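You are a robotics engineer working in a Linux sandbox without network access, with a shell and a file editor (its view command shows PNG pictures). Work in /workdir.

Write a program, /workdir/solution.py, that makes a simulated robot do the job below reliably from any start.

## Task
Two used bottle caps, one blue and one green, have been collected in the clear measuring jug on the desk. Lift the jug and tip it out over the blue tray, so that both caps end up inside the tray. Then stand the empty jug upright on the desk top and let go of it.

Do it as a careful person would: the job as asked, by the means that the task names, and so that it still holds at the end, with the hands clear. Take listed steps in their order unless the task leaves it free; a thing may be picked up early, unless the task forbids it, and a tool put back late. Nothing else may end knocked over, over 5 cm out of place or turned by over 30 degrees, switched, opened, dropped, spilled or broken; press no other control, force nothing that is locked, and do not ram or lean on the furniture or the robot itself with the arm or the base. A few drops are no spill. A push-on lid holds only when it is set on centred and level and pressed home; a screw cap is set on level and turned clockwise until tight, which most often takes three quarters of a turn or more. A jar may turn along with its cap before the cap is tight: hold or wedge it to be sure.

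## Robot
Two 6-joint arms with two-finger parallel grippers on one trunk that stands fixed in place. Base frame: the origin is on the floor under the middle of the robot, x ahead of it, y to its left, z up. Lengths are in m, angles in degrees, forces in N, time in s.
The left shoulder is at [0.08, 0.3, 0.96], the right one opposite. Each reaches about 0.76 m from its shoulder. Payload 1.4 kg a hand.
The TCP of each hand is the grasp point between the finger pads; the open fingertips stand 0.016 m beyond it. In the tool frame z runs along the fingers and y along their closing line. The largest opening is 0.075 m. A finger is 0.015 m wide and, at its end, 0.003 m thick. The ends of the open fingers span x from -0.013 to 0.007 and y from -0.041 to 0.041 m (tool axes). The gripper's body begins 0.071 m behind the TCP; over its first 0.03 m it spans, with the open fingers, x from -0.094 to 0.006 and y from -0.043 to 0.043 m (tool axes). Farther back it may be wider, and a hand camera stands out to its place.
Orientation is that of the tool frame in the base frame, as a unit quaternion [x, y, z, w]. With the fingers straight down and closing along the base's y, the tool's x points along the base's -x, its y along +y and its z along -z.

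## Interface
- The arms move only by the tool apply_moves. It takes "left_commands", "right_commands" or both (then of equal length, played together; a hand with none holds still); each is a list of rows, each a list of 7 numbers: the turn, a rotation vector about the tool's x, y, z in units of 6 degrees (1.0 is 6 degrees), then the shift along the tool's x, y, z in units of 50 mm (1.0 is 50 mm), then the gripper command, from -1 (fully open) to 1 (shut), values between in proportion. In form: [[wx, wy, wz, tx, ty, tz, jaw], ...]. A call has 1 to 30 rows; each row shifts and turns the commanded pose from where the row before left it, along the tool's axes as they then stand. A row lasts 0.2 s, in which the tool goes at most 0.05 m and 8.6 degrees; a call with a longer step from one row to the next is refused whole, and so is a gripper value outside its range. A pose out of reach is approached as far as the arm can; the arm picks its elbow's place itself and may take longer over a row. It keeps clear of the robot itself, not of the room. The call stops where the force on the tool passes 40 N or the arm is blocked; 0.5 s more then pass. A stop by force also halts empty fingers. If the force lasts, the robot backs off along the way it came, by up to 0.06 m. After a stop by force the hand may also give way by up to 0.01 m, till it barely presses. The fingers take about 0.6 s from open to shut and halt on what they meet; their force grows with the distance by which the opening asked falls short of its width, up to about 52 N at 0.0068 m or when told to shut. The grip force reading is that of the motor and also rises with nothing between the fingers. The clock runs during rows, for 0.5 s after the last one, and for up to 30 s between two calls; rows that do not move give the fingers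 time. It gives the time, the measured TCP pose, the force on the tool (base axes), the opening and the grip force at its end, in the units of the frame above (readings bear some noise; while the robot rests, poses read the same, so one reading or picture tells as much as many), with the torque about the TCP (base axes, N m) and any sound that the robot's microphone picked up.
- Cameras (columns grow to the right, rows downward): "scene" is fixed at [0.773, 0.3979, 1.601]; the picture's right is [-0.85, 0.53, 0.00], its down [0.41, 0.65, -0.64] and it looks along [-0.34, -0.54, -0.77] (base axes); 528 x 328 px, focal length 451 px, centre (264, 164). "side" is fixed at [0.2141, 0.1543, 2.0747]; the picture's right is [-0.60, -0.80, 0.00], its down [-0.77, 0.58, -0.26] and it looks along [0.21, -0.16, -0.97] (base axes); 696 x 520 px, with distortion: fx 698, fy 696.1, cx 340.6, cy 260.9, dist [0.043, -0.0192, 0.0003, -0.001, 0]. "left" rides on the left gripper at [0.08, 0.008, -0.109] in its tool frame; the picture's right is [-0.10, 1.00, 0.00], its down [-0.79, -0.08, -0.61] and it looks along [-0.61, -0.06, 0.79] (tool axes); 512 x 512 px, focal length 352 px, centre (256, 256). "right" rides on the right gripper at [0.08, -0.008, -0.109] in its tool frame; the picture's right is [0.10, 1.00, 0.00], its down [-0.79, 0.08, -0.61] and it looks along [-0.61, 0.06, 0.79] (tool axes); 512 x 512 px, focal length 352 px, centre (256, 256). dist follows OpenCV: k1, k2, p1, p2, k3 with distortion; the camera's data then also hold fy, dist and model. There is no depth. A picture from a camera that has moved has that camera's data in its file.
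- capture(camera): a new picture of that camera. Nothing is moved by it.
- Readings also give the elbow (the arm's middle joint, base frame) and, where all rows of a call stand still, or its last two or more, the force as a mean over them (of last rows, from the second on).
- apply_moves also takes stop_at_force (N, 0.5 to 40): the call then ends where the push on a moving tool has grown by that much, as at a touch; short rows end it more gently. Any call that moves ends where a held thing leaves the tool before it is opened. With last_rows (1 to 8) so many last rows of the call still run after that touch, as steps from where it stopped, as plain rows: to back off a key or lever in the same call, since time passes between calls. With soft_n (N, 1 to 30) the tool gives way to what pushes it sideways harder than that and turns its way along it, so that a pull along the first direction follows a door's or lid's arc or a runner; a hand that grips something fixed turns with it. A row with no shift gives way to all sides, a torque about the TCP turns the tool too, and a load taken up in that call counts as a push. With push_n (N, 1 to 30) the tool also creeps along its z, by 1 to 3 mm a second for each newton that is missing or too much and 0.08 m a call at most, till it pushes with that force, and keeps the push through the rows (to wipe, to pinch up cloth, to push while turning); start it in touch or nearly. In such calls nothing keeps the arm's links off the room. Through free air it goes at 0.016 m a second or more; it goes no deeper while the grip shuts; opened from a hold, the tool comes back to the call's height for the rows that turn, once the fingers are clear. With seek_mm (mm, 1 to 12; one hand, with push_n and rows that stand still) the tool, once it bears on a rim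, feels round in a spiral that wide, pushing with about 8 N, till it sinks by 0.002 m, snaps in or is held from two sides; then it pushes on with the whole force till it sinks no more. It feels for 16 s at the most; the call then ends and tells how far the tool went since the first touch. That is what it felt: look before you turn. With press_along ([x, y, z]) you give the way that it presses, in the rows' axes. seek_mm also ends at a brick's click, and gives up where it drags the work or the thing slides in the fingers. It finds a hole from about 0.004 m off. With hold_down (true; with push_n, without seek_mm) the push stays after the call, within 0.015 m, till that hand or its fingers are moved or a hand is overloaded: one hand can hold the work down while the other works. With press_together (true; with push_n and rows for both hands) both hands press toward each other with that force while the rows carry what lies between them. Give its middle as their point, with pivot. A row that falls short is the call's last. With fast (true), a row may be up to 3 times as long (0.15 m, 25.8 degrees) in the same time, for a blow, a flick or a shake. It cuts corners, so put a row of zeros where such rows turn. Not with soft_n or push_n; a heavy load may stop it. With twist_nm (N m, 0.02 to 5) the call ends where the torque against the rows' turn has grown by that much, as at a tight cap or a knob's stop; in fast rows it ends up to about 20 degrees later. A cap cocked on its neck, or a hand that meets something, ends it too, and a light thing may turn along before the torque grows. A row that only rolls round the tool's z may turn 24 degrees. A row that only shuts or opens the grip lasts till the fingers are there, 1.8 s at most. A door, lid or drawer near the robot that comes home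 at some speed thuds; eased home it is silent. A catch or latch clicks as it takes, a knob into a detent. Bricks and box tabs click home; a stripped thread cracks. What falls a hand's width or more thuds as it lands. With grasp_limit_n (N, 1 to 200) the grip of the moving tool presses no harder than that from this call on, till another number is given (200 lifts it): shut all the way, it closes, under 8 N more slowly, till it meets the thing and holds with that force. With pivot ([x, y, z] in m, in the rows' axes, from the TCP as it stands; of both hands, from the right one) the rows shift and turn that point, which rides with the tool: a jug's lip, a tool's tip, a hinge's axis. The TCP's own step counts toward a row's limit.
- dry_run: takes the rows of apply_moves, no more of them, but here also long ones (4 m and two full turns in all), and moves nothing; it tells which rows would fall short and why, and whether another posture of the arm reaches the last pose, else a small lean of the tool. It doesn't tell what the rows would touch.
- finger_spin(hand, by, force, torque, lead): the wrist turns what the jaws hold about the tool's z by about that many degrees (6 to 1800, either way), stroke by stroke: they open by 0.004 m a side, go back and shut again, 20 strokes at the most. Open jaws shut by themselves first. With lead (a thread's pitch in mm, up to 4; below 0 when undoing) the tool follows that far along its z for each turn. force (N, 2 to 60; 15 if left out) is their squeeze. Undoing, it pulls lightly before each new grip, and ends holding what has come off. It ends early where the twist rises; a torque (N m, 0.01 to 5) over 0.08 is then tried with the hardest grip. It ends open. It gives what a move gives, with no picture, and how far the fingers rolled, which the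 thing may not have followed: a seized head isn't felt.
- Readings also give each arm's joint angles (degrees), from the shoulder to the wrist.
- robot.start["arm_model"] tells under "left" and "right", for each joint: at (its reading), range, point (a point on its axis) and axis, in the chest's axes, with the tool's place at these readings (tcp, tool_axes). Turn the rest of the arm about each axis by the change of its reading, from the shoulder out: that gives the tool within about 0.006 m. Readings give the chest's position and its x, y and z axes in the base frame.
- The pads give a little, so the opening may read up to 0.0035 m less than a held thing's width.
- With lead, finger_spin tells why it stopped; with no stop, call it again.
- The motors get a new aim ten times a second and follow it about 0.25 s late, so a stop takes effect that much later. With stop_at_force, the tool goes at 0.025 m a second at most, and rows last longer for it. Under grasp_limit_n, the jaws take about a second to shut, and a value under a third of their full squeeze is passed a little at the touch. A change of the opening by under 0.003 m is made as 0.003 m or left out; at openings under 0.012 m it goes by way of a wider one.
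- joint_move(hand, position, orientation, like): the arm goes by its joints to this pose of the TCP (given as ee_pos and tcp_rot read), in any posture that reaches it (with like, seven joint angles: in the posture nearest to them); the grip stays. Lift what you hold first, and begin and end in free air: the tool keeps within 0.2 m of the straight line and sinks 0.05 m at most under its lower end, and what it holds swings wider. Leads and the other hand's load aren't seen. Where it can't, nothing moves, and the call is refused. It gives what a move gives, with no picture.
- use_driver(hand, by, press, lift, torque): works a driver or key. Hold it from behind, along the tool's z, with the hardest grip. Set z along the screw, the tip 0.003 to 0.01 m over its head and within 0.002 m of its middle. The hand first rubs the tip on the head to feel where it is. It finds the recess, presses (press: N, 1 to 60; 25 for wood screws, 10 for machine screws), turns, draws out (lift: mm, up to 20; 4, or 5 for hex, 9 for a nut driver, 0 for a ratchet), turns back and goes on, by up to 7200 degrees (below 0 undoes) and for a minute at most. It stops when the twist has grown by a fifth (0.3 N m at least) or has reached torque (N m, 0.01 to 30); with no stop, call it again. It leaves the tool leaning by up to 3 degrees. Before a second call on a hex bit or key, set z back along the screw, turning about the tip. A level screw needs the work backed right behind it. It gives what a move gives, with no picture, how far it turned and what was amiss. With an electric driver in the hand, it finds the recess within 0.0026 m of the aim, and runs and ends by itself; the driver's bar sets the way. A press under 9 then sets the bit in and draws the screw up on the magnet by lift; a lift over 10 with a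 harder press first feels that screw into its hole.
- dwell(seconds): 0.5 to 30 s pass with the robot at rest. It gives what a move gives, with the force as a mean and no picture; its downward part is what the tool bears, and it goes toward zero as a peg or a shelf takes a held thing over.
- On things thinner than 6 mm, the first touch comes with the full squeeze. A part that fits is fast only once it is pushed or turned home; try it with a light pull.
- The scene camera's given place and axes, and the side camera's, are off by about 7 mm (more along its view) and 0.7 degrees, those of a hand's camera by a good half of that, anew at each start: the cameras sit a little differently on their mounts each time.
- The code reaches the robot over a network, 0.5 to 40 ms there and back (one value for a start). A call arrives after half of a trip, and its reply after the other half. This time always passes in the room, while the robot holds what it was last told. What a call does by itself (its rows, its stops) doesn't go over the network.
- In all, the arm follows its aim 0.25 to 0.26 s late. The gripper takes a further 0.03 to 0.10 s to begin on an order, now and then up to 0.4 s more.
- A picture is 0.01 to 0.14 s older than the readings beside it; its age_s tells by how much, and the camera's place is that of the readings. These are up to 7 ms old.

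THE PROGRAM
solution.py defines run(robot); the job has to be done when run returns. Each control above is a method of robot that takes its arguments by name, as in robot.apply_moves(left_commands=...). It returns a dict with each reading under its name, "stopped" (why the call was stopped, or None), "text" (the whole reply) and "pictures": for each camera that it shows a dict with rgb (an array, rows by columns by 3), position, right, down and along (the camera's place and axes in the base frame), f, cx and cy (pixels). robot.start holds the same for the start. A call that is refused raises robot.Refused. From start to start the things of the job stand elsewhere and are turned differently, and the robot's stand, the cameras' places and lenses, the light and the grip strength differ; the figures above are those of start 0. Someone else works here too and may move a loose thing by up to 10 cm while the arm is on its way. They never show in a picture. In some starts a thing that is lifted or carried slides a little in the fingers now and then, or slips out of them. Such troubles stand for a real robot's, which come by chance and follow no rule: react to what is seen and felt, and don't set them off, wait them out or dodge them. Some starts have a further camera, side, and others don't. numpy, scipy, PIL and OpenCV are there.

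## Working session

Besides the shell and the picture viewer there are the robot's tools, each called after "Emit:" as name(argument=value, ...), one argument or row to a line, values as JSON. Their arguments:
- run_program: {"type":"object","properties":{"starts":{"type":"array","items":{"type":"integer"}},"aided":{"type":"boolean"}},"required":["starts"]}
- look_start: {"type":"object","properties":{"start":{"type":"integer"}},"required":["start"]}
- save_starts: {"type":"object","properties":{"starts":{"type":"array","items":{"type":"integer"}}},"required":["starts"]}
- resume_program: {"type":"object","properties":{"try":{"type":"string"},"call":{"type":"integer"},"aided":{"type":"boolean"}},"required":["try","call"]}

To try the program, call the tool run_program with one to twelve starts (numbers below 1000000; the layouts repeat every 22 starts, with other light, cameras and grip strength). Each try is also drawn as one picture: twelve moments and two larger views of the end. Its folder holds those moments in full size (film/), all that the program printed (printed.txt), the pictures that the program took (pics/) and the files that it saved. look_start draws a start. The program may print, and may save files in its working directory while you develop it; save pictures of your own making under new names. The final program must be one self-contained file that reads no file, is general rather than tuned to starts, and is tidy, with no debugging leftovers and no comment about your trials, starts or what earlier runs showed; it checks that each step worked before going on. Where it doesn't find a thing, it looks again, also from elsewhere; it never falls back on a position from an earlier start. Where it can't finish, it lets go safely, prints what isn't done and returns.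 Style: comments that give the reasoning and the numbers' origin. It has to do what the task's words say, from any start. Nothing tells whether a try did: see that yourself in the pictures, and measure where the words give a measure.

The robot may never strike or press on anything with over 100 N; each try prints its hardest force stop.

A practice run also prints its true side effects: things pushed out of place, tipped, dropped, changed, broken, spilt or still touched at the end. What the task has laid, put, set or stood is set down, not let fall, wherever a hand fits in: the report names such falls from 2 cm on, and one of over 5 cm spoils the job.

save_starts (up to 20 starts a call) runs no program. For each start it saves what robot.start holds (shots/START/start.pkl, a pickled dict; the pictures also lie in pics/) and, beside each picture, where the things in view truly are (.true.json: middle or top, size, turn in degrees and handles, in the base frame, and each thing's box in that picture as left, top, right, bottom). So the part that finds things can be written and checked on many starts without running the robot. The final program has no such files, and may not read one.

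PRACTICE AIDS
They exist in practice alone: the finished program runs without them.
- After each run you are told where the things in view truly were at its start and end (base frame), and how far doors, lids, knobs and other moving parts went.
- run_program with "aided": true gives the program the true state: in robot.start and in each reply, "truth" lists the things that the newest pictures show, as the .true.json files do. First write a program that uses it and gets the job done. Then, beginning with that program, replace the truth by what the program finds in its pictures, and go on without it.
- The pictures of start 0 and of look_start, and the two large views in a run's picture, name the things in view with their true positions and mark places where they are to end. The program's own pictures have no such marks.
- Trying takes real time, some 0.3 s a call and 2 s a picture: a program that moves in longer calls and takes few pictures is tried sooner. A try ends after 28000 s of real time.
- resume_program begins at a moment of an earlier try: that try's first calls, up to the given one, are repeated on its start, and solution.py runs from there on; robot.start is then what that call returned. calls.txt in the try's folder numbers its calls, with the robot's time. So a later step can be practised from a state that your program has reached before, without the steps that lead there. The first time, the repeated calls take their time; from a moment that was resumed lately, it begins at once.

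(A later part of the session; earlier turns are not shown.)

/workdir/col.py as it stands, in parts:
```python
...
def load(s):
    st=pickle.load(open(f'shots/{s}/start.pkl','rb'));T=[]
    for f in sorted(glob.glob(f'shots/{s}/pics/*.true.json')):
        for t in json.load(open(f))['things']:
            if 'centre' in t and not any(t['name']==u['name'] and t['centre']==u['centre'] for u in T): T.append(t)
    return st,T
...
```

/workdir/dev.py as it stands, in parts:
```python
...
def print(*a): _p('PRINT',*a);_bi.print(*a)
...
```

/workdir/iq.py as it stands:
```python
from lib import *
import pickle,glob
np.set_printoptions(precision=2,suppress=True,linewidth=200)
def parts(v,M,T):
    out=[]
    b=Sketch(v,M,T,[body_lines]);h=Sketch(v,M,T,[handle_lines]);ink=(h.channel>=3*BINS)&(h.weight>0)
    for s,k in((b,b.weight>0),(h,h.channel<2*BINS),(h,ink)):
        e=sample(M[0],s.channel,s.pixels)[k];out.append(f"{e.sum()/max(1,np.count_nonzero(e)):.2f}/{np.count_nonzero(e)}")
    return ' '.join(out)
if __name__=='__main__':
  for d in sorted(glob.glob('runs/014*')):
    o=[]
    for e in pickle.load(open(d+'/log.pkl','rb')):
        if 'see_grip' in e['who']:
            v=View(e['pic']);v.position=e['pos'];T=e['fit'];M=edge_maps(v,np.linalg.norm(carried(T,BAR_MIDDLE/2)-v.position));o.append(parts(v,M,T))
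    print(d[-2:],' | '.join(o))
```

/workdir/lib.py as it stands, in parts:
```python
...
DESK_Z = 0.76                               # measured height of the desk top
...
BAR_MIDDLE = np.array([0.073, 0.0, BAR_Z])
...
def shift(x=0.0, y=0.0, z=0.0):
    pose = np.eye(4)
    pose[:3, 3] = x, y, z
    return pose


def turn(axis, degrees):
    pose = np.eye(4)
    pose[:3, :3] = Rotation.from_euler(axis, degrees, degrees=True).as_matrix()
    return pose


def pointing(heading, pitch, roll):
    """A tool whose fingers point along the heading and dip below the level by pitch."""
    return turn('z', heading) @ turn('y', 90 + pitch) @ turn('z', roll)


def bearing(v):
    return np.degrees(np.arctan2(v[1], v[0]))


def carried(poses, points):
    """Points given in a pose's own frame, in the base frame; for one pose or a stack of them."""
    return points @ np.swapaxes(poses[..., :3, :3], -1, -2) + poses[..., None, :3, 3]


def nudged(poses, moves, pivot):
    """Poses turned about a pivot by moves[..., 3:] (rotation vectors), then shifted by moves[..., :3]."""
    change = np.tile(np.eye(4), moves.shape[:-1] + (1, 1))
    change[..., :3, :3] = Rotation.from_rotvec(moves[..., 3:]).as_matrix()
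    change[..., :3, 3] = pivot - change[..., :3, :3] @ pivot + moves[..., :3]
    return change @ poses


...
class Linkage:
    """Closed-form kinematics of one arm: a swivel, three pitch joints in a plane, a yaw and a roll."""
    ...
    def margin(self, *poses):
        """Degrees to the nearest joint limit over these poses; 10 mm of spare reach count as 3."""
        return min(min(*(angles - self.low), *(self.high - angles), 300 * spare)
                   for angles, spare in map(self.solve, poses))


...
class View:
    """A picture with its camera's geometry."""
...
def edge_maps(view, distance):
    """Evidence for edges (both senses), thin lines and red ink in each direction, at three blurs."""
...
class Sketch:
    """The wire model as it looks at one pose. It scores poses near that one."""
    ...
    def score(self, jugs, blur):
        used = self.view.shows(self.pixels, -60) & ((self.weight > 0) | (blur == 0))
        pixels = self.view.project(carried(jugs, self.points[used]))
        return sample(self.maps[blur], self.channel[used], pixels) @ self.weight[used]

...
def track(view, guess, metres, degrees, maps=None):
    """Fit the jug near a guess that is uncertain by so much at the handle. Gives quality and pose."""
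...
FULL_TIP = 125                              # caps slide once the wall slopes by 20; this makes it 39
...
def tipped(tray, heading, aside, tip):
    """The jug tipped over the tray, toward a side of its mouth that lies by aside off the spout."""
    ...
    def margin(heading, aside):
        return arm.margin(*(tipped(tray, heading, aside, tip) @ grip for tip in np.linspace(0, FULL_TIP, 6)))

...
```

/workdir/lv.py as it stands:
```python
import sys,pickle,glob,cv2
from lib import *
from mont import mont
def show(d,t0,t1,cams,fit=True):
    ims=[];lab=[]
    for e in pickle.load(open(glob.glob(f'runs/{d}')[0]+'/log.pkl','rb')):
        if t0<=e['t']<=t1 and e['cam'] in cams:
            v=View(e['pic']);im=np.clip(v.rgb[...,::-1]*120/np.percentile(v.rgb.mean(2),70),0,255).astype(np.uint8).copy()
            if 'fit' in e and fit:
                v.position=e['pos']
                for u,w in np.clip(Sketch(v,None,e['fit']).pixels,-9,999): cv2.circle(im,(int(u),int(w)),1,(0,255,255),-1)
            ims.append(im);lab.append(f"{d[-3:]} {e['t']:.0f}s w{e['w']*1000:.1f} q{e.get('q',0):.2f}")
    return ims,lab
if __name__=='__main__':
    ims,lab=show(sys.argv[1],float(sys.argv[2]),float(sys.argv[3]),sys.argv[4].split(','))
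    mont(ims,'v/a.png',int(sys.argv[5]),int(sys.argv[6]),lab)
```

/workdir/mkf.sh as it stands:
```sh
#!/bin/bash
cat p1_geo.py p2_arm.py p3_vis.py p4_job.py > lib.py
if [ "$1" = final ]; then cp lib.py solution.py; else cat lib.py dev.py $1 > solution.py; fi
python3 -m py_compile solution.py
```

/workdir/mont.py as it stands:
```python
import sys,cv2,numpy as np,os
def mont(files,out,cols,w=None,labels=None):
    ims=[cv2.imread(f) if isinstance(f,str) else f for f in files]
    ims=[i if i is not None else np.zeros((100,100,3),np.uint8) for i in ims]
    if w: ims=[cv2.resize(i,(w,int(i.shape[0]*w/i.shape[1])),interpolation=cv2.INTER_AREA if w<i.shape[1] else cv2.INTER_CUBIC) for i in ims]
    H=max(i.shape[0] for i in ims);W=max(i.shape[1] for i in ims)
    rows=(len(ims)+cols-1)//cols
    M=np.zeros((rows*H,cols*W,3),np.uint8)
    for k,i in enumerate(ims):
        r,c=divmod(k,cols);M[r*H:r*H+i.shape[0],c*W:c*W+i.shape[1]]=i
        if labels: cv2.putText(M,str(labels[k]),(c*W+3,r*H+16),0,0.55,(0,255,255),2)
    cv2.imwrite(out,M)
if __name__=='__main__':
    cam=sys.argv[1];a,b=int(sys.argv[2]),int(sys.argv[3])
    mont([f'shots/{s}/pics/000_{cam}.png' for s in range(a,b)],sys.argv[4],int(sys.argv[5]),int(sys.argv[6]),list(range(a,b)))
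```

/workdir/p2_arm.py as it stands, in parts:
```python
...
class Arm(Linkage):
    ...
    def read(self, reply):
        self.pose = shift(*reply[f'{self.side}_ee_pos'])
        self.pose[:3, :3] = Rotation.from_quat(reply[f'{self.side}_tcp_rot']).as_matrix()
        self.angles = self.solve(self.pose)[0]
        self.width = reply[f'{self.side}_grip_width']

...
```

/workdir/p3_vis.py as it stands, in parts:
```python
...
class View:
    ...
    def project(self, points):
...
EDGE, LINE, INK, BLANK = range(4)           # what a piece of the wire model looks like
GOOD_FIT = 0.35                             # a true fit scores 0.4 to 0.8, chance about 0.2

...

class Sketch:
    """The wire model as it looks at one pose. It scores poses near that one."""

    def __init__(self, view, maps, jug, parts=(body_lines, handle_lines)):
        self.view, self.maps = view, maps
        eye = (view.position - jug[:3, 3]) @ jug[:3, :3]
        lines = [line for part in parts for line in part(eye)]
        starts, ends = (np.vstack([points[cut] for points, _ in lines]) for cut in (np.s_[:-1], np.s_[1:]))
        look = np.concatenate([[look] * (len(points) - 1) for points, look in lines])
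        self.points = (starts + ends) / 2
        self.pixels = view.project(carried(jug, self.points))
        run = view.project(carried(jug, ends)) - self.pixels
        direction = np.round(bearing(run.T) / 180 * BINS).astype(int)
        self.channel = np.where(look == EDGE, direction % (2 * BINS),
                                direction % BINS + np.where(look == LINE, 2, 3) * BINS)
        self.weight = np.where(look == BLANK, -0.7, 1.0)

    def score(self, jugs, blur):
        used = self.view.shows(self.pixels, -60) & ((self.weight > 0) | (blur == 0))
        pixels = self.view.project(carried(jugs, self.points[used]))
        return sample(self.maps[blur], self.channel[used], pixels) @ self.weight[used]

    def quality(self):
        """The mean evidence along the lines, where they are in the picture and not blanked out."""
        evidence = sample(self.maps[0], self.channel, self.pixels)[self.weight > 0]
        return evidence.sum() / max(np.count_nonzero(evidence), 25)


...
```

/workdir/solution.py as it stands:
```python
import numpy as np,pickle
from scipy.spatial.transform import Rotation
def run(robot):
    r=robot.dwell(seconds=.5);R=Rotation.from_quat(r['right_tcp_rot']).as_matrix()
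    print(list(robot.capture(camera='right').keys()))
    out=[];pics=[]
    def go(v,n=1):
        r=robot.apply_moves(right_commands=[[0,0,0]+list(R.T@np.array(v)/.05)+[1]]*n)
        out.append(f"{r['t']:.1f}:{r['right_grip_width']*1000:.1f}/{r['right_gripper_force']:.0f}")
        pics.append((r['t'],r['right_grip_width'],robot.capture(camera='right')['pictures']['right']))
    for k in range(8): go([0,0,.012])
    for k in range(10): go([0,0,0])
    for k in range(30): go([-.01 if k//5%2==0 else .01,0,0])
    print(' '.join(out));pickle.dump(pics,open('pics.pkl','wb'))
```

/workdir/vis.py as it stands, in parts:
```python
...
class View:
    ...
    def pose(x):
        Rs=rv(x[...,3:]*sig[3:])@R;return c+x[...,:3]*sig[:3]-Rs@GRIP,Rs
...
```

Emit:
resume_program(
  try="runs/017_start67",
  call=20,
)

```text
start 67: the program ran to its end; ended at 74 s after 98 calls; force stops 0; side effects: jug is still touched; picture: runs/018_start67/film.png
truly, at the start (base frame, m): measuring jug middle [0.721, -0.014, 0.833], turned -90.0 degrees; plastic tray middle [0.445, 0.015, 0.782], turned -173.0 degrees; used bottle cap middle [0.74, -0.02, 0.77], turned -90.0 degrees; used bottle cap middle [0.7, 0.02, 0.771], turned -90.0 degrees; grey desk top [0.78, 0.45, 0.76], turned -90.0 degrees; plaster flake middle [0.659, 0.038, 0.761], turned -90.0 degrees; desk bin pedal middle [0.749, 0.52, 0.789], turned to -0.0 degrees (shut 0.0, open 10.0); plaster flake middle [0.698, -0.012, 0.76], turned -13.0 degrees
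truly, at the end (base frame, m): measuring jug middle [0.7, -0.013, 0.956], turned -83.0 degrees; plastic tray middle [0.445, 0.015, 0.782], turned -173.0 degrees; used bottle cap middle [0.718, -0.011, 0.892], turned -83.0 degrees; used bottle cap middle [0.68, 0.015, 0.897], turned -85.0 degrees; grey desk top [0.78, 0.45, 0.76], turned -90.0 degrees; plaster flake middle [0.698, -0.012, 0.761], turned -13.0 degrees; plaster flake middle [0.787, 0.013, 0.761], turned 141.0 degrees; plaster flake middle [0.659, 0.038, 0.761], turned -90.0 degrees; lid middle [0.99, -0.02, 0.999], turned -90.0 degrees; hand soap bottle pump middle [1.0, -0.125, 0.918], slid to -0.0 (shut 0.0, open 0.013); plaster flake middle [0.845, 0.047, 0.761], turned -142.0 degrees; cleaner bottle middle [0.99, -0.02, 0.884], turned -90.0 degrees; hand soap bottle middle [1.0, -0.135, 0.828], turned -90.0 degrees
truly, parts that move: desk bin pedal turns from 0 (shut) to 10 (open) degrees: -0 at the start, -0 to -0 on the way, -0 at the end; hand soap bottle pump slides from 0 (shut) to 13 (open) mm: -0 at the start, -0 to -0 on the way, -0 at the end
['stopped', 'text', 'taken', 'pictures']
37.4:11.6/52 38.2:11.6/52 39.0:11.6/52 39.7:11.6/52 40.5:11.6/52 41.3:11.6/52 42.1:11.2/52 42.8:10.9/52 43.6:10.9/52 44.4:10.9/52 45.1:10.9/51 45.9:10.9/52 46.7:10.9/52 47.5:10.9/52 48.2:10.9/52 49.0:10.9/52 49.8:10.9/52 50.5:10.9/52 51.3:10.9/52 52.1:10.9/52 52.9:10.9/52 53.6:10.9/52 54.4:10.9/52 55.2:10.9/52 56.0:10.9/52 56.7:10.9/52 57.6:10.9/52 58.4:10.9/52 59.1:10.9/52 59.9:10.9/52 60.7:10.9/52 61.5:10.9/52 62.3:10.9/53 63.0:10.9/52 63.8:10.9/52 64.6:10.9/52 65.4:10.9/52 66.1:10.9/52 67.1:10.9/52 67.9:10.9/52 68.7:10.9/52 69.4:10.9/52 70.2:10.9/52 71.0:10.9/52 71.7:10.9/52 72.5:10.9/52 73.4:10.9/52 74.2:10.9/52
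```

```bash
cd /workdir && cat col.py; cat > rc.py <<'E'
from lib import *
import lib
from col import load
np.set_printoptions(precision=1,suppress=True,linewidth=200)
for s in range(22):
    st,th=load(s)
    j=[t for t in (th.values() if isinstance(th,dict) else th) if 'jug' in t['name']][0]
    t=[t for t in (th.values() if isinstance(th,dict) else th) if 'tray' in t['name']][0]
    J=shift(*j['centre'][:2],DESK_Z)@turn('z',j['yaw'])@shift(-.014)
    T=shift(*t['centre'][:2],DESK_Z)
    a=Linkage(st,'right');o=[]
    for h in (84,76,70,64):
        best=None
        for p in range(-10,26,2):
            G=shift(.077,-.001,.135)@pointing(h,p,100)
            m=a.margin(J@G,J@G@shift(z=-.035),shift(z=.08)@J@G)
            if m>3: best=(p,m);break
        if best is None: o.append(f'h{h} --{m:.0f}');continue
        G=shift(.077,-.001,.135)@pointing(h,max(best[0],0),100)
        pp=[max((a.margin(*(tipped(T,hd,asd,tip)@G for tip in np.linspace(0,FULL_TIP,6))),hd) for hd in range(230,360,5)) for asd in (-20,-10,0,10,20)]
        o.append(f'h{h} p{best[0]} m{best[1]:.0f} '+'/'.join(f'{m:.0f}' for m,h in pp))
    print(s,J[:2,3]*1000,T[:2,3]*1000,' | '.join(o))
E
python3 rc.py
```

```text
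import pickle,json,glob,numpy as np,cv2
from vis import *
from mont import mont
np.set_printoptions(precision=2,suppress=True,linewidth=200)
def load(s):
    st=pickle.load(open(f'shots/{s}/start.pkl','rb'));T=[]
    for f in sorted(glob.glob(f'shots/{s}/pics/*.true.json')):
        for t in json.load(open(f))['things']:
            if 'centre' in t and not any(t['name']==u['name'] and t['centre']==u['centre'] for u in T): T.append(t)
    return st,T
def top(v,c,z,half,px):
    g=np.arange(-half,half+1e-9,px);X,Y=np.meshgrid(c[0]+g,c[1]+g);uv=v.project(np.stack([X,Y,X*0+z],-1)).astype(np.float32)
    return cv2.remap(v.rgb,uv,None,cv2.INTER_LINEAR)
if __name__=='__main__':
    ims=[]
    for s in range(40):
        st,T=load(s);p,R=jugtruth(T)
        caps=[np.round((np.array(t['centre'])-p)@R*1000) for t in T if 'cap' in t['name']]
        if s<22: print(s,p,caps)
        for c in('scene','side'):
            v=View(st['pictures'][c]);im=top(v,p,.775,.09,.0012)
            ims.append(np.clip(im[...,::-1]*130/np.median(v.rgb.mean(2)),0,255).astype(np.uint8))
    mont(ims,'v/a.png',12,None,[i//2 for i in range(80)])
0 [721.   0.] [452. -26.] h84 p-10 m11 18/18/8/-13/-35 | h76 p-10 m12 18/13/-6/-28/-48 | h70 p-10 m13 18/3/-18/-38/-55 | h64 p-10 m10 11/-9/-29/-47/-61
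1 [721.   0.] [445.  15.] h84 p-10 m11 18/18/11/-10/-31 | h76 p-10 m12 18/15/-4/-25/-44 | h70 p-10 m13 18/5/-15/-35/-51 | h64 p-10 m10 13/-6/-26/-43/-57
2 [721.  50.] [482. -22.] h84 p-10 m13 18/18/12/-9/-30 | h76 p-10 m10 18/15/-3/-23/-42 | h70 p-10 m7 18/6/-14/-33/-49 | h64 p-8 m4 14/-5/-24/-41/-55
3 [771.   0.] [489.  14.] h84 p-10 m5 18/18/14/-5/-25 | h76 p-8 m4 18/18/1/-19/-37 | h70 p-4 m3 18/10/-10/-28/-44 | h64 ---10
4 [671.   0.] [416.  79.] h84 p-8 m4 18/18/13/-7/-27 | h76 p-8 m4 18/17/-1/-21/-39 | h70 p-8 m5 18/8/-12/-30/-46 | h64 p-8 m6 15/-3/-22/-38/-52
5 [771.   0.] [512. -54.] h84 p-10 m5 18/18/13/-7/-28 | h76 p-8 m4 18/17/-2/-22/-40 | h70 p-4 m3 18/8/-12/-31/-47 | h64 ---10
6 [721.   0.] [458.  65.] h84 p-10 m11 18/18/16/-4/-24 | h76 p-10 m12 18/18/2/-17/-35 | h70 p-10 m13 18/11/-8/-27/-42 | h64 p-10 m10 18/0/-18/-34/-48
7 [721.  50.] [443. 114.] h84 p-10 m13 18/18/18/-0/-19 | h76 p-10 m10 18/18/5/-13/-30 | h70 p-10 m7 18/14/-5/-22/-37 | h64 p-8 m4 18/4/-14/-30/-43
8 [ 508.9 -510.1] [ 395. -308.] h84 p10 m4 20/4/-27/-54/-85 | h76 p10 m8 10/-19/-46/-73/-96 | h70 p8 m6 -3/-31/-56/-84/-100 | h64 p6 m5 -16/-40/-70/-91/-103
9 [671.  50.] [408. -96.] h84 p-10 m5 18/17/-0/-24/-53 | h76 p-10 m6 18/5/-16/-44/-67 | h70 p-10 m6 13/-6/-31/-56/-74 | h64 p-10 m6 2/-20/-44/-65/-80
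10 [671.  50.] [397. 140.] h84 p-10 m5 18/18/18/-2/-21 | h76 p-10 m6 18/18/4/-15/-32 | h70 p-10 m6 18/13/-6/-24/-39 | h64 p-10 m6 18/2/-16/-32/-45
11 [721.   0.] [456.  71.] h84 p-10 m11 18/18/16/-3/-23 | h76 p-10 m12 18/18/2/-17/-35 | h70 p-10 m13 18/11/-8/-26/-41 | h64 p-10 m10 18/0/-18/-34/-47
12 [721.   0.] [478.  34.] h84 p-10 m11 18/18/15/-4/-24 | h76 p-10 m12 18/18/1/-18/-36 | h70 p-10 m13 18/10/-9/-27/-43 | h64 p-10 m10 18/-0/-19/-35/-49
13 [671.   0.] [453.   1.] h84 p-8 m4 18/18/10/-10/-32 | h76 p-8 m5 18/14/-4/-25/-44 | h70 p-8 m5 18/5/-15/-35/-51 | h64 p-8 m6 12/-6/-26/-43/-57
14 [671.   0.] [385.  52.] h84 p-8 m4 18/18/8/-13/-35 | h76 p-8 m4 18/12/-6/-28/-47 | h70 p-8 m5 18/3/-18/-38/-55 | h64 p-8 m6 10/-9/-29/-47/-61
15 [721. -50.] [ 504. -103.] h84 p-10 m7 18/18/9/-11/-34 | h76 p-10 m8 18/13/-5/-27/-46 | h70 p-10 m9 18/4/-17/-37/-53 | h64 p-10 m10 11/-8/-28/-45/-59
16 [721. -50.] [459.  81.] h84 p-10 m7 18/18/17/-2/-21 | h76 p-10 m8 18/18/4/-16/-33 | h70 p-10 m9 18/12/-7/-24/-40 | h64 p-10 m10 18/2/-16/-32/-45
17 [721. -50.] [466.  48.] h84 p-10 m7 18/18/15/-4/-25 | h76 p-10 m8 18/18/1/-18/-36 | h70 p-10 m9 18/10/-9/-28/-43 | h64 p-10 m10 18/-1/-19/-35/-49
18 [721.   0.] [460. -48.] h84 p-10 m11 18/18/7/-13/-36 | h76 p-10 m12 18/12/-7/-29/-49 | h70 p-10 m13 18/3/-19/-39/-56 | h64 p-10 m10 10/-9/-30/-48/-62
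19 [771.   0.] [515. -69.] h84 p-10 m5 18/18/12/-8/-29 | h76 p-10 m3 18/16/-2/-23/-41 | h70 p-4 m3 18/7/-13/-32/-48 | h64 ---10
20 [721.   0.] [508. 102.] h84 p-10 m11 18/18/18/5/-13 | h76 p-10 m12 18/18/11/-7/-23 | h70 p-10 m13 18/18/1/-15/-29 | h64 p-10 m10 18/10/-7/-22/-35
21 [671.   0.] [ 406. -121.] h84 p-8 m4 18/14/-1/-27/-58 | h76 p-8 m4 18/4/-19/-48/-71 | h70 p-8 m5 12/-8/-34/-60/-78 | h64 p-8 m6 -0/-22/-48/-69/-84
```

```bash
cd /workdir && cat > tk.py <<'E'
import pickle,numpy as np,cv2,sys
def ticks(rgb):
    r=np.asarray(rgb,float);m=(r[...,0]>1.8*r[...,1])&(r[...,0]>1.8*r[...,2])&(r[...,0]>35)&(r[...,1]<1.35*r[...,2]+4)
    n,l,st,c=cv2.connectedComponentsWithStats(m.astype(np.uint8));k=1+np.argmax(st[1:,3])
    ys,xs=np.nonzero(l==k);y=ys.max();return xs[ys>=y-3].mean().round(1),int(y)
for t,w,p in pickle.load(open(sys.argv[1]+'/pics.pkl','rb')): print(f'{t:.1f} {w*1000:.1f}',*ticks(p['rgb']),end=' | ')
E
python3 tk.py runs/018_start67
```

```text
37.4 11.6 167.7 159 | 38.2 11.6 168.5 159 | 39.0 11.6 168.6 159 | 39.7 11.6 169.0 159 | 40.5 11.6 169.1 159 | 41.3 11.6 169.1 159 | 42.1 11.2 195.5 200 | 42.8 10.9 195.7 200 | 43.6 10.9 195.8 200 | 44.4 10.9 196.0 200 | 45.1 10.9 196.0 200 | 45.9 10.9 196.0 200 | 46.7 10.9 196.1 200 | 47.5 10.9 196.6 200 | 48.2 10.9 196.7 200 | 49.0 10.9 196.7 200 | 49.8 10.9 196.7 200 | 50.5 10.9 196.8 200 | 51.3 10.9 197.0 200 | 52.1 10.9 196.8 200 | 52.9 10.9 196.9 200 | 53.6 10.9 196.9 200 | 54.4 10.9 196.9 200 | 55.2 10.9 197.1 200 | 56.0 10.9 197.0 200 | 56.7 10.9 196.9 200 | 57.6 10.9 197.2 200 | 58.4 10.9 197.0 200 | 59.1 10.9 197.1 200 | 59.9 10.9 197.1 200 | 60.7 10.9 197.2 200 | 61.5 10.9 197.1 200 | 62.3 10.9 197.1 200 | 63.0 10.9 197.1 200 | 63.8 10.9 197.1 200 | 64.6 10.9 197.4 200 | 65.4 10.9 197.4 200 | 66.1 10.9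 197.2 200 | 67.1 10.9 197.4 200 | 67.9 10.9 197.4 200 | 68.7 10.9 197.5 200 | 69.4 10.9 197.4 200 | 70.2 10.9 197.4 200 | 71.0 10.9 197.5 200 | 71.7 10.9 197.5 200 | 72.5 10.9 197.5 200 | 73.4 10.9 197.6 200 | 74.2 10.9 197.6 200 | 
```

```bash
cd /workdir; grep -E "move|PRINT|!!|see_grip" runs/014_start46/trace.txt | cut -c1-200 | sed -n 7,36p; python3 lv.py 014_start46 30 110 right 4 400
```

```text
  26.0 #14 move take<empty_jug<work r [683.7 -17.  893.2] err [-0.4  0.4  3.9] [-0.6  0.1  0.3] sag [ 0.  -0.2 -0.6  0.1 -0.2  0. ] m21 w41.0
  29.0 #16 move take<empty_jug<work r [700.9 -17.4 891.7] err [0.3 0.3 2.8] [-0.3 -0.3  0.1] sag [-0.1 -0.2 -0.5  0.1  0.2  0.1] m20 w41.0
  32.1 #18 move take<empty_jug<work r [718.8 -20.2 890.7] err [0.9 0.7 3.1] [-0.4  0.4  0.3] sag [-0.1 -0.2 -0.3  0.3  0.   0.1] m16 w41.0
  35.1    track see_grip<check_hold<take q0.44 [715.7  45.5 751.8] h-89 l4.4 d [0.5 0.4 1.9] [ 0.9 -2.8  3. ] TCP [ 74.   -2.2 134.8] yaw82 pit-0 roll100 w12.2 
  37.9 #22 move carry<take<empty_jug r [718.8 -16.6 925.9] err [ -2.4  -1.6 -26.1] [ 3.1 -0.3 -2.8] sag [ 0.  -1.1 -0.7 -1.4 -0.2  0.4] m16 w12.2
  37.9    track see_grip<check_hold<take q0.48 [706.5  41.8 758.3] h-91 l8.2 d [ 0.1  0.1 -0.1] [ 0.4  0.1 -0.2] TCP [ 74.1  -2.7 135. ] yaw82 pit-0 roll100 w12.2 
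  40.9 #24 move carry<take<empty_jug r [718.3 -16.7 974.1] err [-0.3 -0.9 -3.9] [ 0.7 -0.2 -0.9] sag [ 0.  -1.  -0.9 -1.8 -0.1  0.7] m17 w19.2
  40.9 PRINT Setback: the hold on the handle is not firm (opening 19.2 mm).
  40.9    track see_grip<set_down<let_go q0.24 [717.2  36.  817.5] h-95 l12.0 d [-4.4 -4.9 -4.4] [ 8.5  2.  -8.1] TCP [ 78.3 -11.7 141.1] yaw87 pit-4 roll105 w19.2 
  43.7 #26 move carry<set_down<let_go r [718.3 -16.7 911.1] err [-0.7  1.3 -2.4] [ 0.5  0.1 -0.5] sag [-0.  -1.  -1.  -2.3 -0.1  0.9] m16 w11.9
  45.1 #27 move carry<set_down<let_go r [718.3 -16.7 891.1] err [ 2.  -1.7  9.1] [-0.8 -0.2  0.5] sag [-0.  -1.  -1.  -2.3 -0.1  0.9] m15 w11.9
  46.7 #28 move carry<set_down<let_go r [718.3 -16.7 883.1] err [ 1.1  2.4 13.3] [-1.5  0.2  1.7] sag [-0.1 -0.2 -0.3  0.3  0.   0.1] m15 w11.9
  48.5 #29 move carry<set_down<let_go r [718.3 -16.7 875.1] err [ 2.7 -0.2 20.1] [-2.   0.2  2.3] sag [-0.1 -0.2 -0.3  0.3  0.   0.1] m14 w11.9
  53.0 #32 move back_out<let_go<work r [692.4 -20.5 891.8] err [ 1.1 -1.5  0.1] [ 0.  -0.1  0.3] sag [ 0.1 -0.2 -0.2  0.2  0.   0. ] m20 w41.0
  55.0 #33 move back_out<let_go<work r [598.7  -1.5 944.4] err [-0.9  0.9  3.5] [-0.3  0.2 -0.3] sag [ 0.  -0.  -0.2  0.2 -0.   0.3] m16 w41.0
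  57.4 #36 move travel<look_at<survey r [600.8   1.2 981. ] err [-1.   0.4 -2.2] [ 0.5 -0.1  0.2] sag [-0.1 -0.1 -0.2 -0.   0.1  0. ] m16 w75.1
  62.9 #38 move take<empty_jug<work r [603.4 -23.4 942.4] err [0.3 0.6 1.7] [-0.4  0.1  0. ] sag [-0.1 -0.1 -0.2  0.2  0.1  0. ] m22 w75.1
  66.7 #40 move take<empty_jug<work r [665.7 -34.  902.3] err [-1.1 -0.3 -0.6] [0.5 0.2 0.2] sag [-0.   0.2 -0.4 -0.3 -0.3 -0.1] m21 w41.0
  69.8 #42 move take<empty_jug<work r [699.  -31.6 891.2] err [-0.8 -1.2 -0.5] [ 0.1 -0.2 -0.1] sag [-0.   0.4 -0.9 -0.3 -0.2 -0. ] m22 w41.0
  72.4 #44 move take<empty_jug<work r [695.6 -25.9 890.1] err [0.8 0.3 1.5] [-0.4  0.   0.2] sag [-0.   0.3 -0.7  0.  -0.2 -0.1] m21 w41.0
  75.2 #46 move take<empty_jug<work r [713.8 -23.7 890.4] err [ 1.2 -0.4 -0.9] [-0.3 -0.1  0.3] sag [ 0.   0.  -0.4  0.3 -0.1 -0.1] m20 w41.0
  77.8 #48 move take<empty_jug<work r [731.6 -24.1 889.8] err [-0.2  1.   0. ] [-0.  -0.1 -0.2] sag [-0.1  0.  -0.4  0.3  0.1 -0. ] m15 w41.0
  80.9    track see_grip<check_hold<take q0.42 [706.5  47.5 754.7] h-77 l4.7 d [-2.   3.2  5.3] [ 0.7 -1.5 -0. ] TCP [ 75.5  -2.  134.5] yaw78 pit-3 roll97 w11.1 
  83.5 #52 move carry<take<empty_jug r [730.5 -21.5 924.9] err [ -1.   -1.8 -24.3] [ 2.7 -0.2 -2.4] sag [-0.  -1.1 -0.7 -1.3  0.1  0.5] m15 w11.1
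  83.5    track see_grip<check_hold<take q0.39 [711.9  36.2 760.6] h-82 l7.6 d [ 0.1 -0.2  0.2] [ 1.5 -1.   0.6] TCP [ 74.3  -3.2 133.9] yaw78 pit-3 roll97 w11.1 
  86.4 #54 move carry<take<empty_jug r [729.  -20.4 972.3] err [ 0.7  0.1 -1.7] [ 0.6  0.1 -0.4] sag [ 0.  -1.1 -0.5 -1.8 -0.   0.6] m16 w12.7
  88.5 #55 move carry<pour<empty_jug r [ 612.7 -146.7  976.9] err [-0.2 -1.6  4.4] [-0.2 -0.1 -0.1] sag [ 0.1 -0.8 -0.6 -2.1 -0.1  0.6] m19 w11.6
  91.0 #58 move carry<tip_to<pour r [ 590.2 -119.9 1015.4] err [-0.2  1.   3.7] [-0.4  0.1  0.6] sag [ 0.1 -0.7 -0.3 -2.2 -0.3 -0.2] m31 w11.6
  92.8    !! ['heard: thud, thud'] None
  92.8 #59 move carry<tip_to<pour r [534.  -53.  977.7] err [-2.2 -0.3 -1.8] [0.2 0.6 0.6] sag [ 0.1 -0.5 -0.5 -2.9 -0.2 -0.6] m24 w11.3
```

View /workdir/v/a.png

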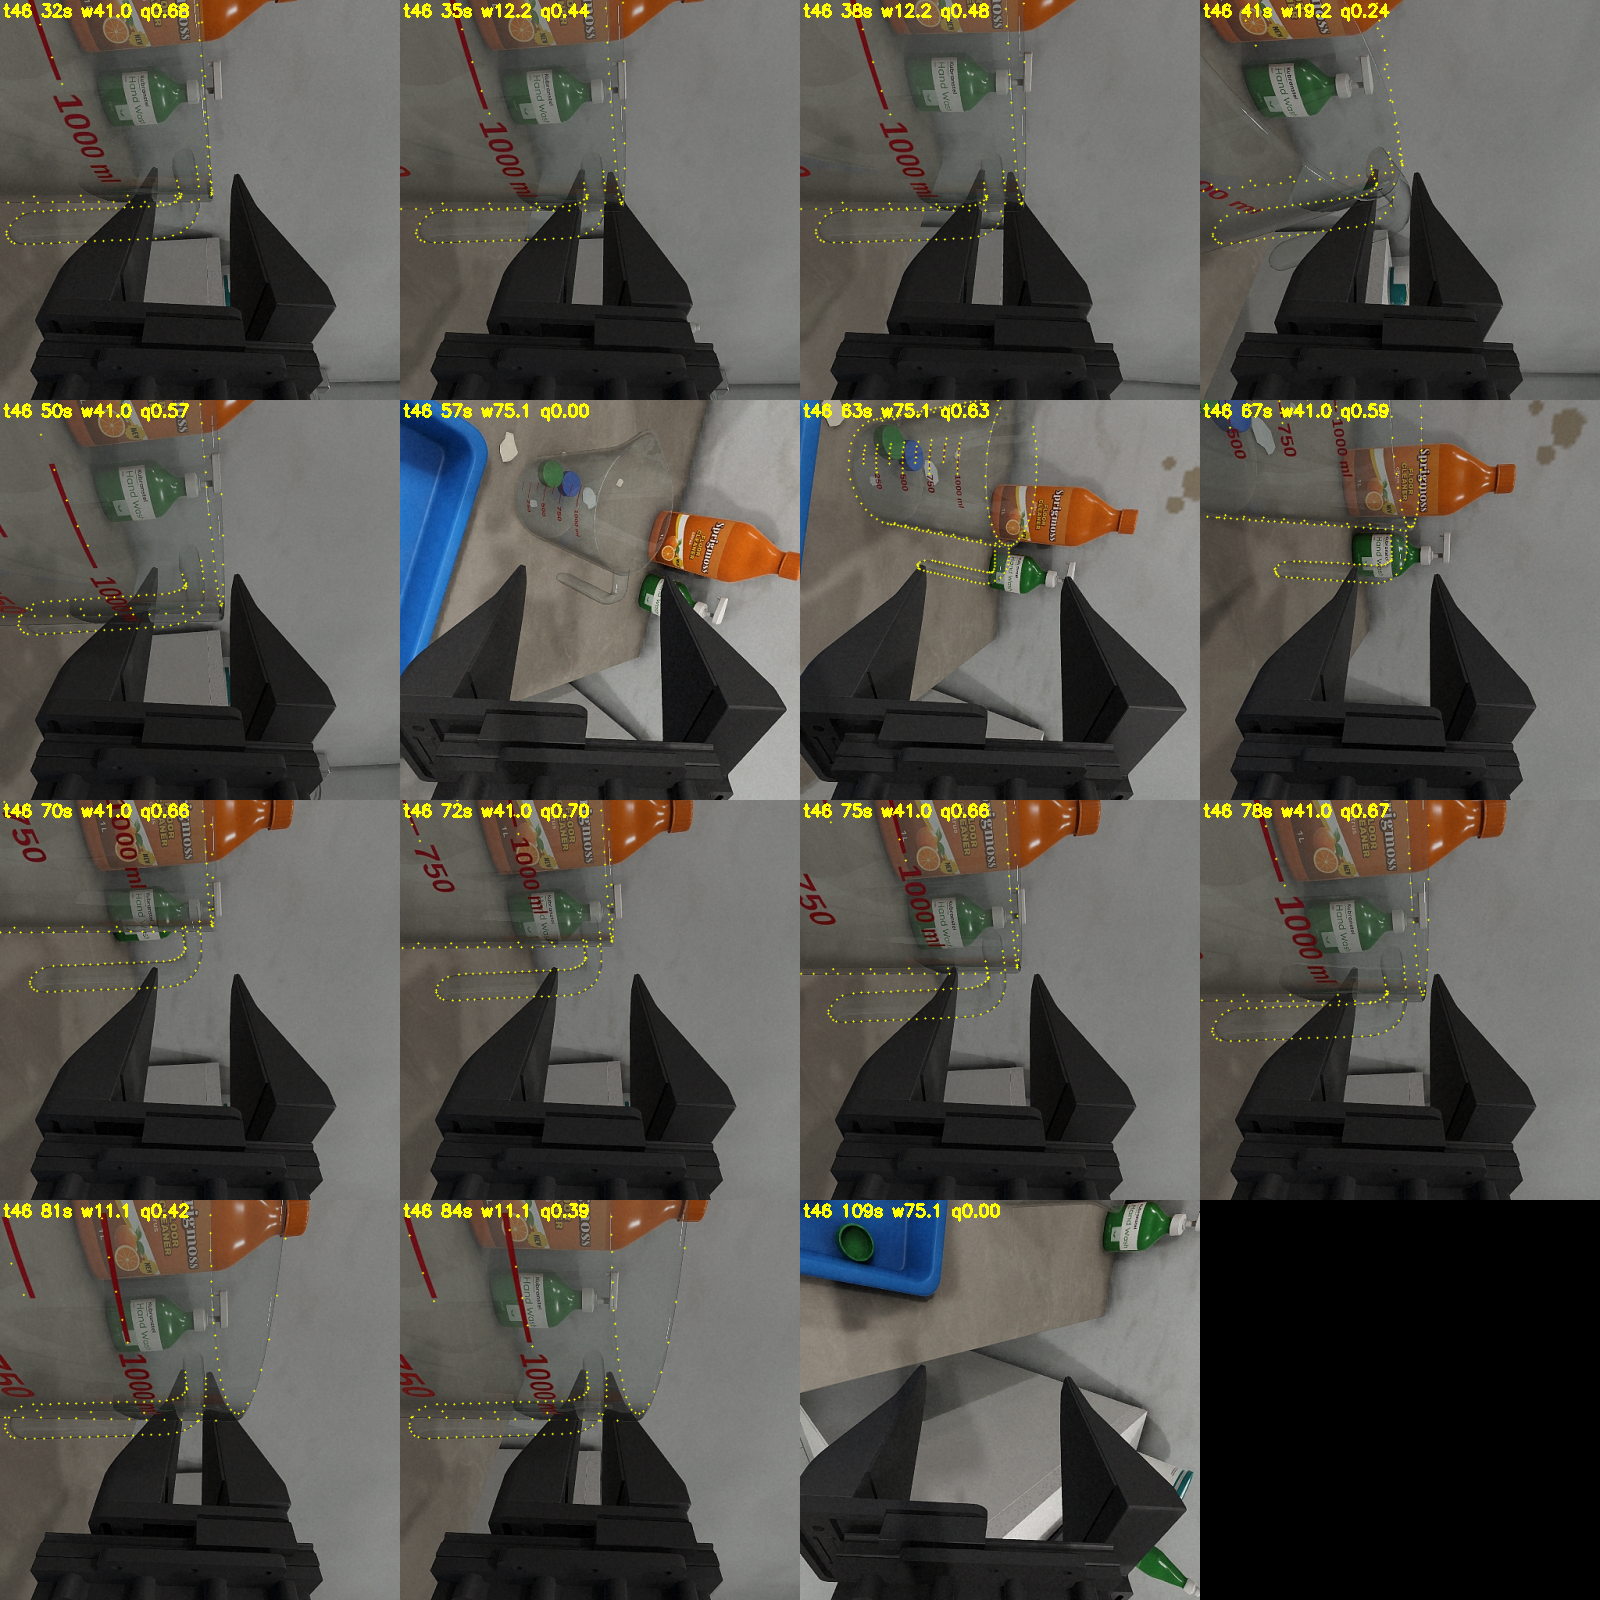

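```bash
cd /workdir && cat > hf.py <<'E'
from lib import *
import lib,pickle,glob,time,sys
from iq import parts
from mont import mont
np.set_printoptions(precision=1,suppress=True,linewidth=200)
def held_pics(pat):
    out=[]
    for d in sorted(glob.glob(pat)):
        G0=None
        for e in pickle.load(open(d+'/log.pkl','rb')):
            if 'see_grip' in e['who'] and 'pos' in e:
                v=View(e['pic']);v.position=e['pos']
                if G0 is None: G0=np.linalg.inv(e['fit'])@e['pose']
                out.append((f"{d[-2:]} {e['t']:.0f}s w{e['w']*1000:.1f}",v,e['pose'],G0))
    return out
def desc(G): return f"{G[:3,3]*1000} yaw{bearing(G[:3,2]):.0f} pit{-np.degrees(np.arcsin(G[2,2])):.0f} roll{np.degrees(np.arctan2(G[2,1],-G[2,0])):.0f}"
def draw(v,T):
    im=np.clip(v.rgb[...,::-1]*120/np.percentile(v.rgb.mean(2),70),0,255).astype(np.uint8).copy()
    for u,w in np.clip(Sketch(v,None,T).pixels,-9,999): cv2.circle(im,(int(u),int(w)),1,(0,255,255),-1)
    return im
def find_held(view,tool,grip,top=4):
    jug=tool@np.linalg.inv(grip)
    maps=edge_maps(view,np.linalg.norm(carried(jug,BAR_MIDDLE/2)-view.position))
    random=np.random.default_rng(0);found=[]
    for yaw in range(-30,31,10):
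        for swing in range(-10,51,10):
            guess=tool@turn('y',yaw)@turn('z',swing*SG)@np.linalg.inv(grip)
            local=random.standard_normal((1500,6))*np.r_[.005,.002,.005,np.radians([2,4,4])]
            jugs=tool@nudged(np.linalg.inv(tool)@guess,local,np.zeros(3))
            sc=Sketch(view,maps,guess).score(jugs,2)
            found.append((sc.max(),yaw,swing,jugs[sc.argmax()]))
    found.sort(key=lambda f:-f[0])
    fits=[track(view,f[3],.004,3,maps)[1] for f in found[:top]]
    sc=[Sketch(view,maps,T).score(T,0) for T in fits]
    k=int(np.argmax(sc))
    return fits[k],maps,k,np.array(sc),found[k][1:3]
SG=-1
if __name__=='__main__':
    P=held_pics('runs/014_start4[67]')+held_pics('runs/017_start5[89]')+held_pics('runs/017_start6[0367]')
    P=[p for i,p in enumerate(P) if float(p[0].split()[1][:-1])>39.5]
    ims=[];lab=[]
    for name,v,tool,G0 in P:
        t=time.time();T,M,k,sc,cell=find_held(v,tool,G0)
        print(name,desc(np.linalg.inv(T)@tool),parts(v,M,T),k,sc,cell,f'{time.time()-t:.1f}s')
        ims.append(draw(v,T));lab.append(name)
    mont(ims,'v/a.png',4,400,lab)
E
python3 hf.py
```

```text
46 41s w19.2 [ 76.8  -3.9 135.7] yaw83 pit2 roll124 0.65/44 0.69/39 0.00/0 0 [55.6 55.5 55.5 55.5] (0, 30) 5.7s
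46 81s w11.1 [ 81.2   2.4 134.5] yaw79 pit1 roll100 0.62/31 0.51/55 0.60/3 0 [48.8 45.6 44.9 41.8] (0, 0) 5.5s
46 84s w11.1 [ 75.6  -2.2 134.6] yaw78 pit-3 roll97 0.78/38 0.37/54 0.74/5 0 [52.7 46.1 43.6 45. ] (0, 0) 5.1s
47 53s w9.9 [ 81.    0.1 134.7] yaw74 pit2 roll96 0.46/32 0.54/57 0.69/4 2 [18.6 48.2 48.3 46.3] (0, -10) 6.1s
58 59s w10.6 [ 69.1 -13.3 137.6] yaw73 pit24 roll148 0.30/109 0.13/61 0.00/0 2 [25.8 39.9 41.2 38.3] (30, 50) 6.4s
59 57s w10.6 [ 71.7  -4.2 134.1] yaw72 pit-2 roll94 0.74/32 0.35/58 0.69/8 1 [40.9 47.8 43.  27.5] (10, -10) 6.2s
60 60s w9.9 [ 69.7  -6.4 134.7] yaw73 pit-3 roll91 0.72/37 0.34/49 0.44/11 2 [20.4 40.4 47.5 22. ] (10, -10) 5.3s
63 60s w9.9 [ 82.    0.4 135.9] yaw72 pit0 roll94 0.61/29 0.45/55 0.48/3 2 [17.6 43.1 43.8 37.7] (10, 0) 5.4s
66 56s w13.3 [ 80.7  -5.8 133.4] yaw77 pit3 roll115 0.64/41 0.48/49 0.00/0 1 [10.  49.7 49.3 48.7] (10, 20) 6.1s
67 57s w9.9 [ 69.1  -6.2 133.4] yaw71 pit-3 roll90 0.67/32 0.32/51 0.80/12 1 [22.9 47.6 47.5 47.1] (10, -10) 5.3s
67 77s w9.2 [ 69.9 -16.9 134.7] yaw69 pit-1 roll88 0.56/41 0.41/58 0.93/13 0 [60.3 57.5 48.2 57.4] (10, -10) 5.4s
```

View /workdir/v/a.png

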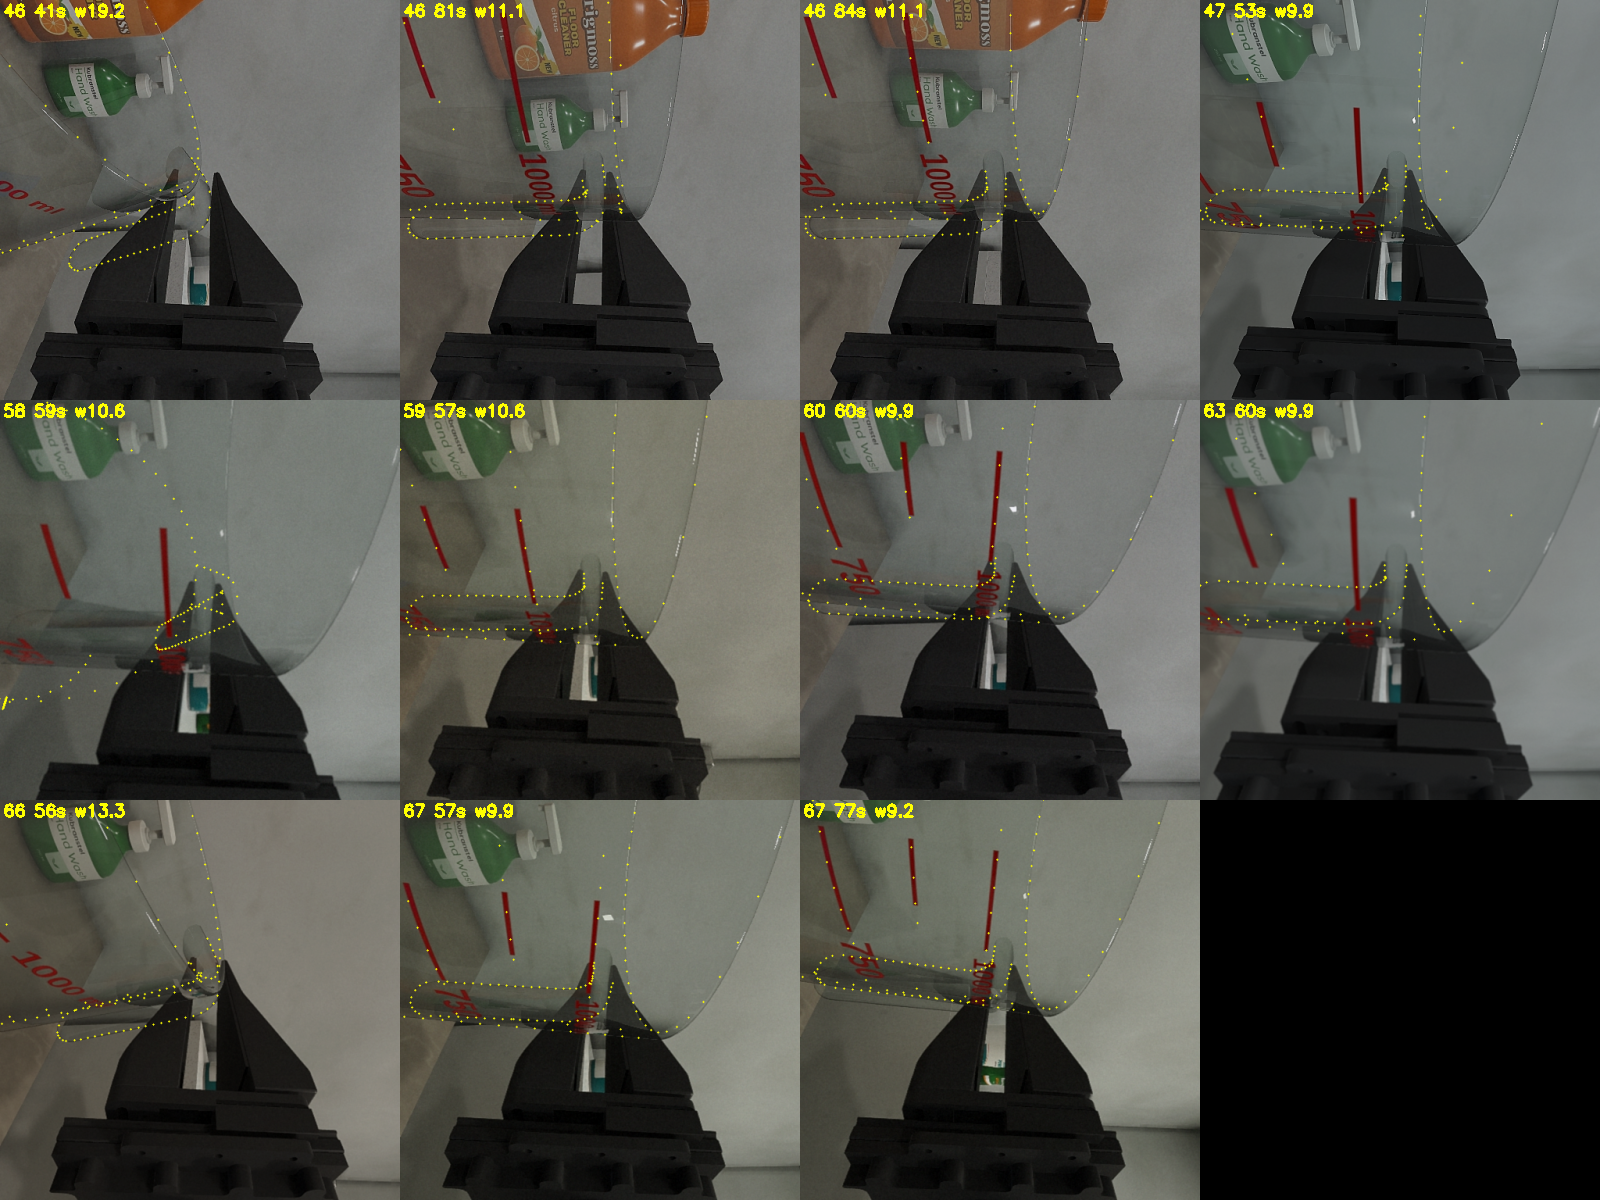

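```bash
cd /workdir && mkdir -p old && cp p1_geo.py p2_arm.py p3_vis.py p4_job.py old/ && python3 - <<'E'
s=open('p3_vis.py').read()
s=s.replace('''class Sketch:
    """The wire model as it looks at one pose. It scores poses near that one."""
''','''def respaced(points, pixels):
    """A line's points set anew, SPACING apart in the picture: a line counts as much as it is long."""
    gone = np.cumsum(np.r_[0, np.minimum(np.linalg.norm(np.diff(pixels, axis=0), axis=1), 100)])
    marks = np.linspace(0, gone[-1], 2 + int(gone[-1] / SPACING))
    return np.stack([np.interp(marks, gone, along) for along in points.T], 1)


class Sketch:
    """The wire model as it looks at one pose. It scores poses near that one."""
''')
s=s.replace('''        lines = [line for part in parts for line in part(eye)]
''','''        lines = [(respaced(points, view.project(carried(jug, points))), look)
                 for part in parts for points, look in part(eye)]
''')
s=s.replace('''GOOD_FIT = 0.35 ''','''SPACING = 8                                 # pixels between its pieces, about the edge filters' length
GOOD_FIT = 0.35 ''')
open('p3_vis.py','w').write(s)
E
./mkf.sh; python3 hf.py
```

```text
46 41s w19.2 [ 77.2  -3.3 135.5] yaw83 pit2 roll124 0.69/118 0.74/38 0.00/0 3 [109.  108.7 109.1 109.2] (0, 30) 9.4s
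46 81s w11.1 [ 74.2  -3.1 134.1] yaw78 pit-3 roll97 0.79/117 0.45/62 0.82/36 1 [147.4 147.5 136.1 125.7] (10, 0) 10.7s
46 84s w11.1 [ 74.1  -3.3 134. ] yaw78 pit-3 roll97 0.78/120 0.43/62 0.87/36 0 [148.7 124.1 137.8 105.9] (10, -10) 10.7s
47 53s w9.9 [ 71.2  -5.2 133.9] yaw71 pit-3 roll92 0.80/125 0.42/66 0.72/38 3 [152.3 101.1 152.7 152.8] (20, -10) 11.3s
58 59s w10.6 [ 72.1  -4.  135.1] yaw74 pit-3 roll94 0.60/128 0.15/75 0.60/45 3 [113.   86.5  79.3 113.3] (10, -10) 11.5s
59 57s w10.6 [ 71.5  -4.3 134.1] yaw72 pit-2 roll94 0.69/121 0.42/66 0.62/38 0 [131.3 129.9  96.7 130.5] (10, -10) 11.4s
60 60s w9.9 [ 68.7  -6.9 134.2] yaw73 pit-3 roll91 0.65/127 0.25/57 0.71/58 2 [135.3  89.8 136.4 135.2] (20, -10) 12.3s
63 60s w9.9 [ 71.4  -5.1 135. ] yaw70 pit-3 roll91 0.73/121 0.32/71 0.65/47 2 [138.7  86.9 140.3 101.7] (20, -10) 12.8s
66 56s w13.3 [ 80.2  -5.5 133.4] yaw75 pit2 roll114 0.68/113 0.55/53 0.17/2 3 [ 88.  104.7  92.7 105.8] (10, 20) 11.3s
67 57s w9.9 [ 68.5  -6.  133.4] yaw71 pit-3 roll90 0.66/122 0.28/58 0.73/53 1 [132.8 134.2 132.4  73.7] (0, -10) 12.5s
67 77s w9.2 [ 70.3 -11.4 134.3] yaw73 pit-1 roll88 0.66/130 0.43/66 0.66/58 0 [149.4 148.9 149.  108.8] (10, -10) 11.8s
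```

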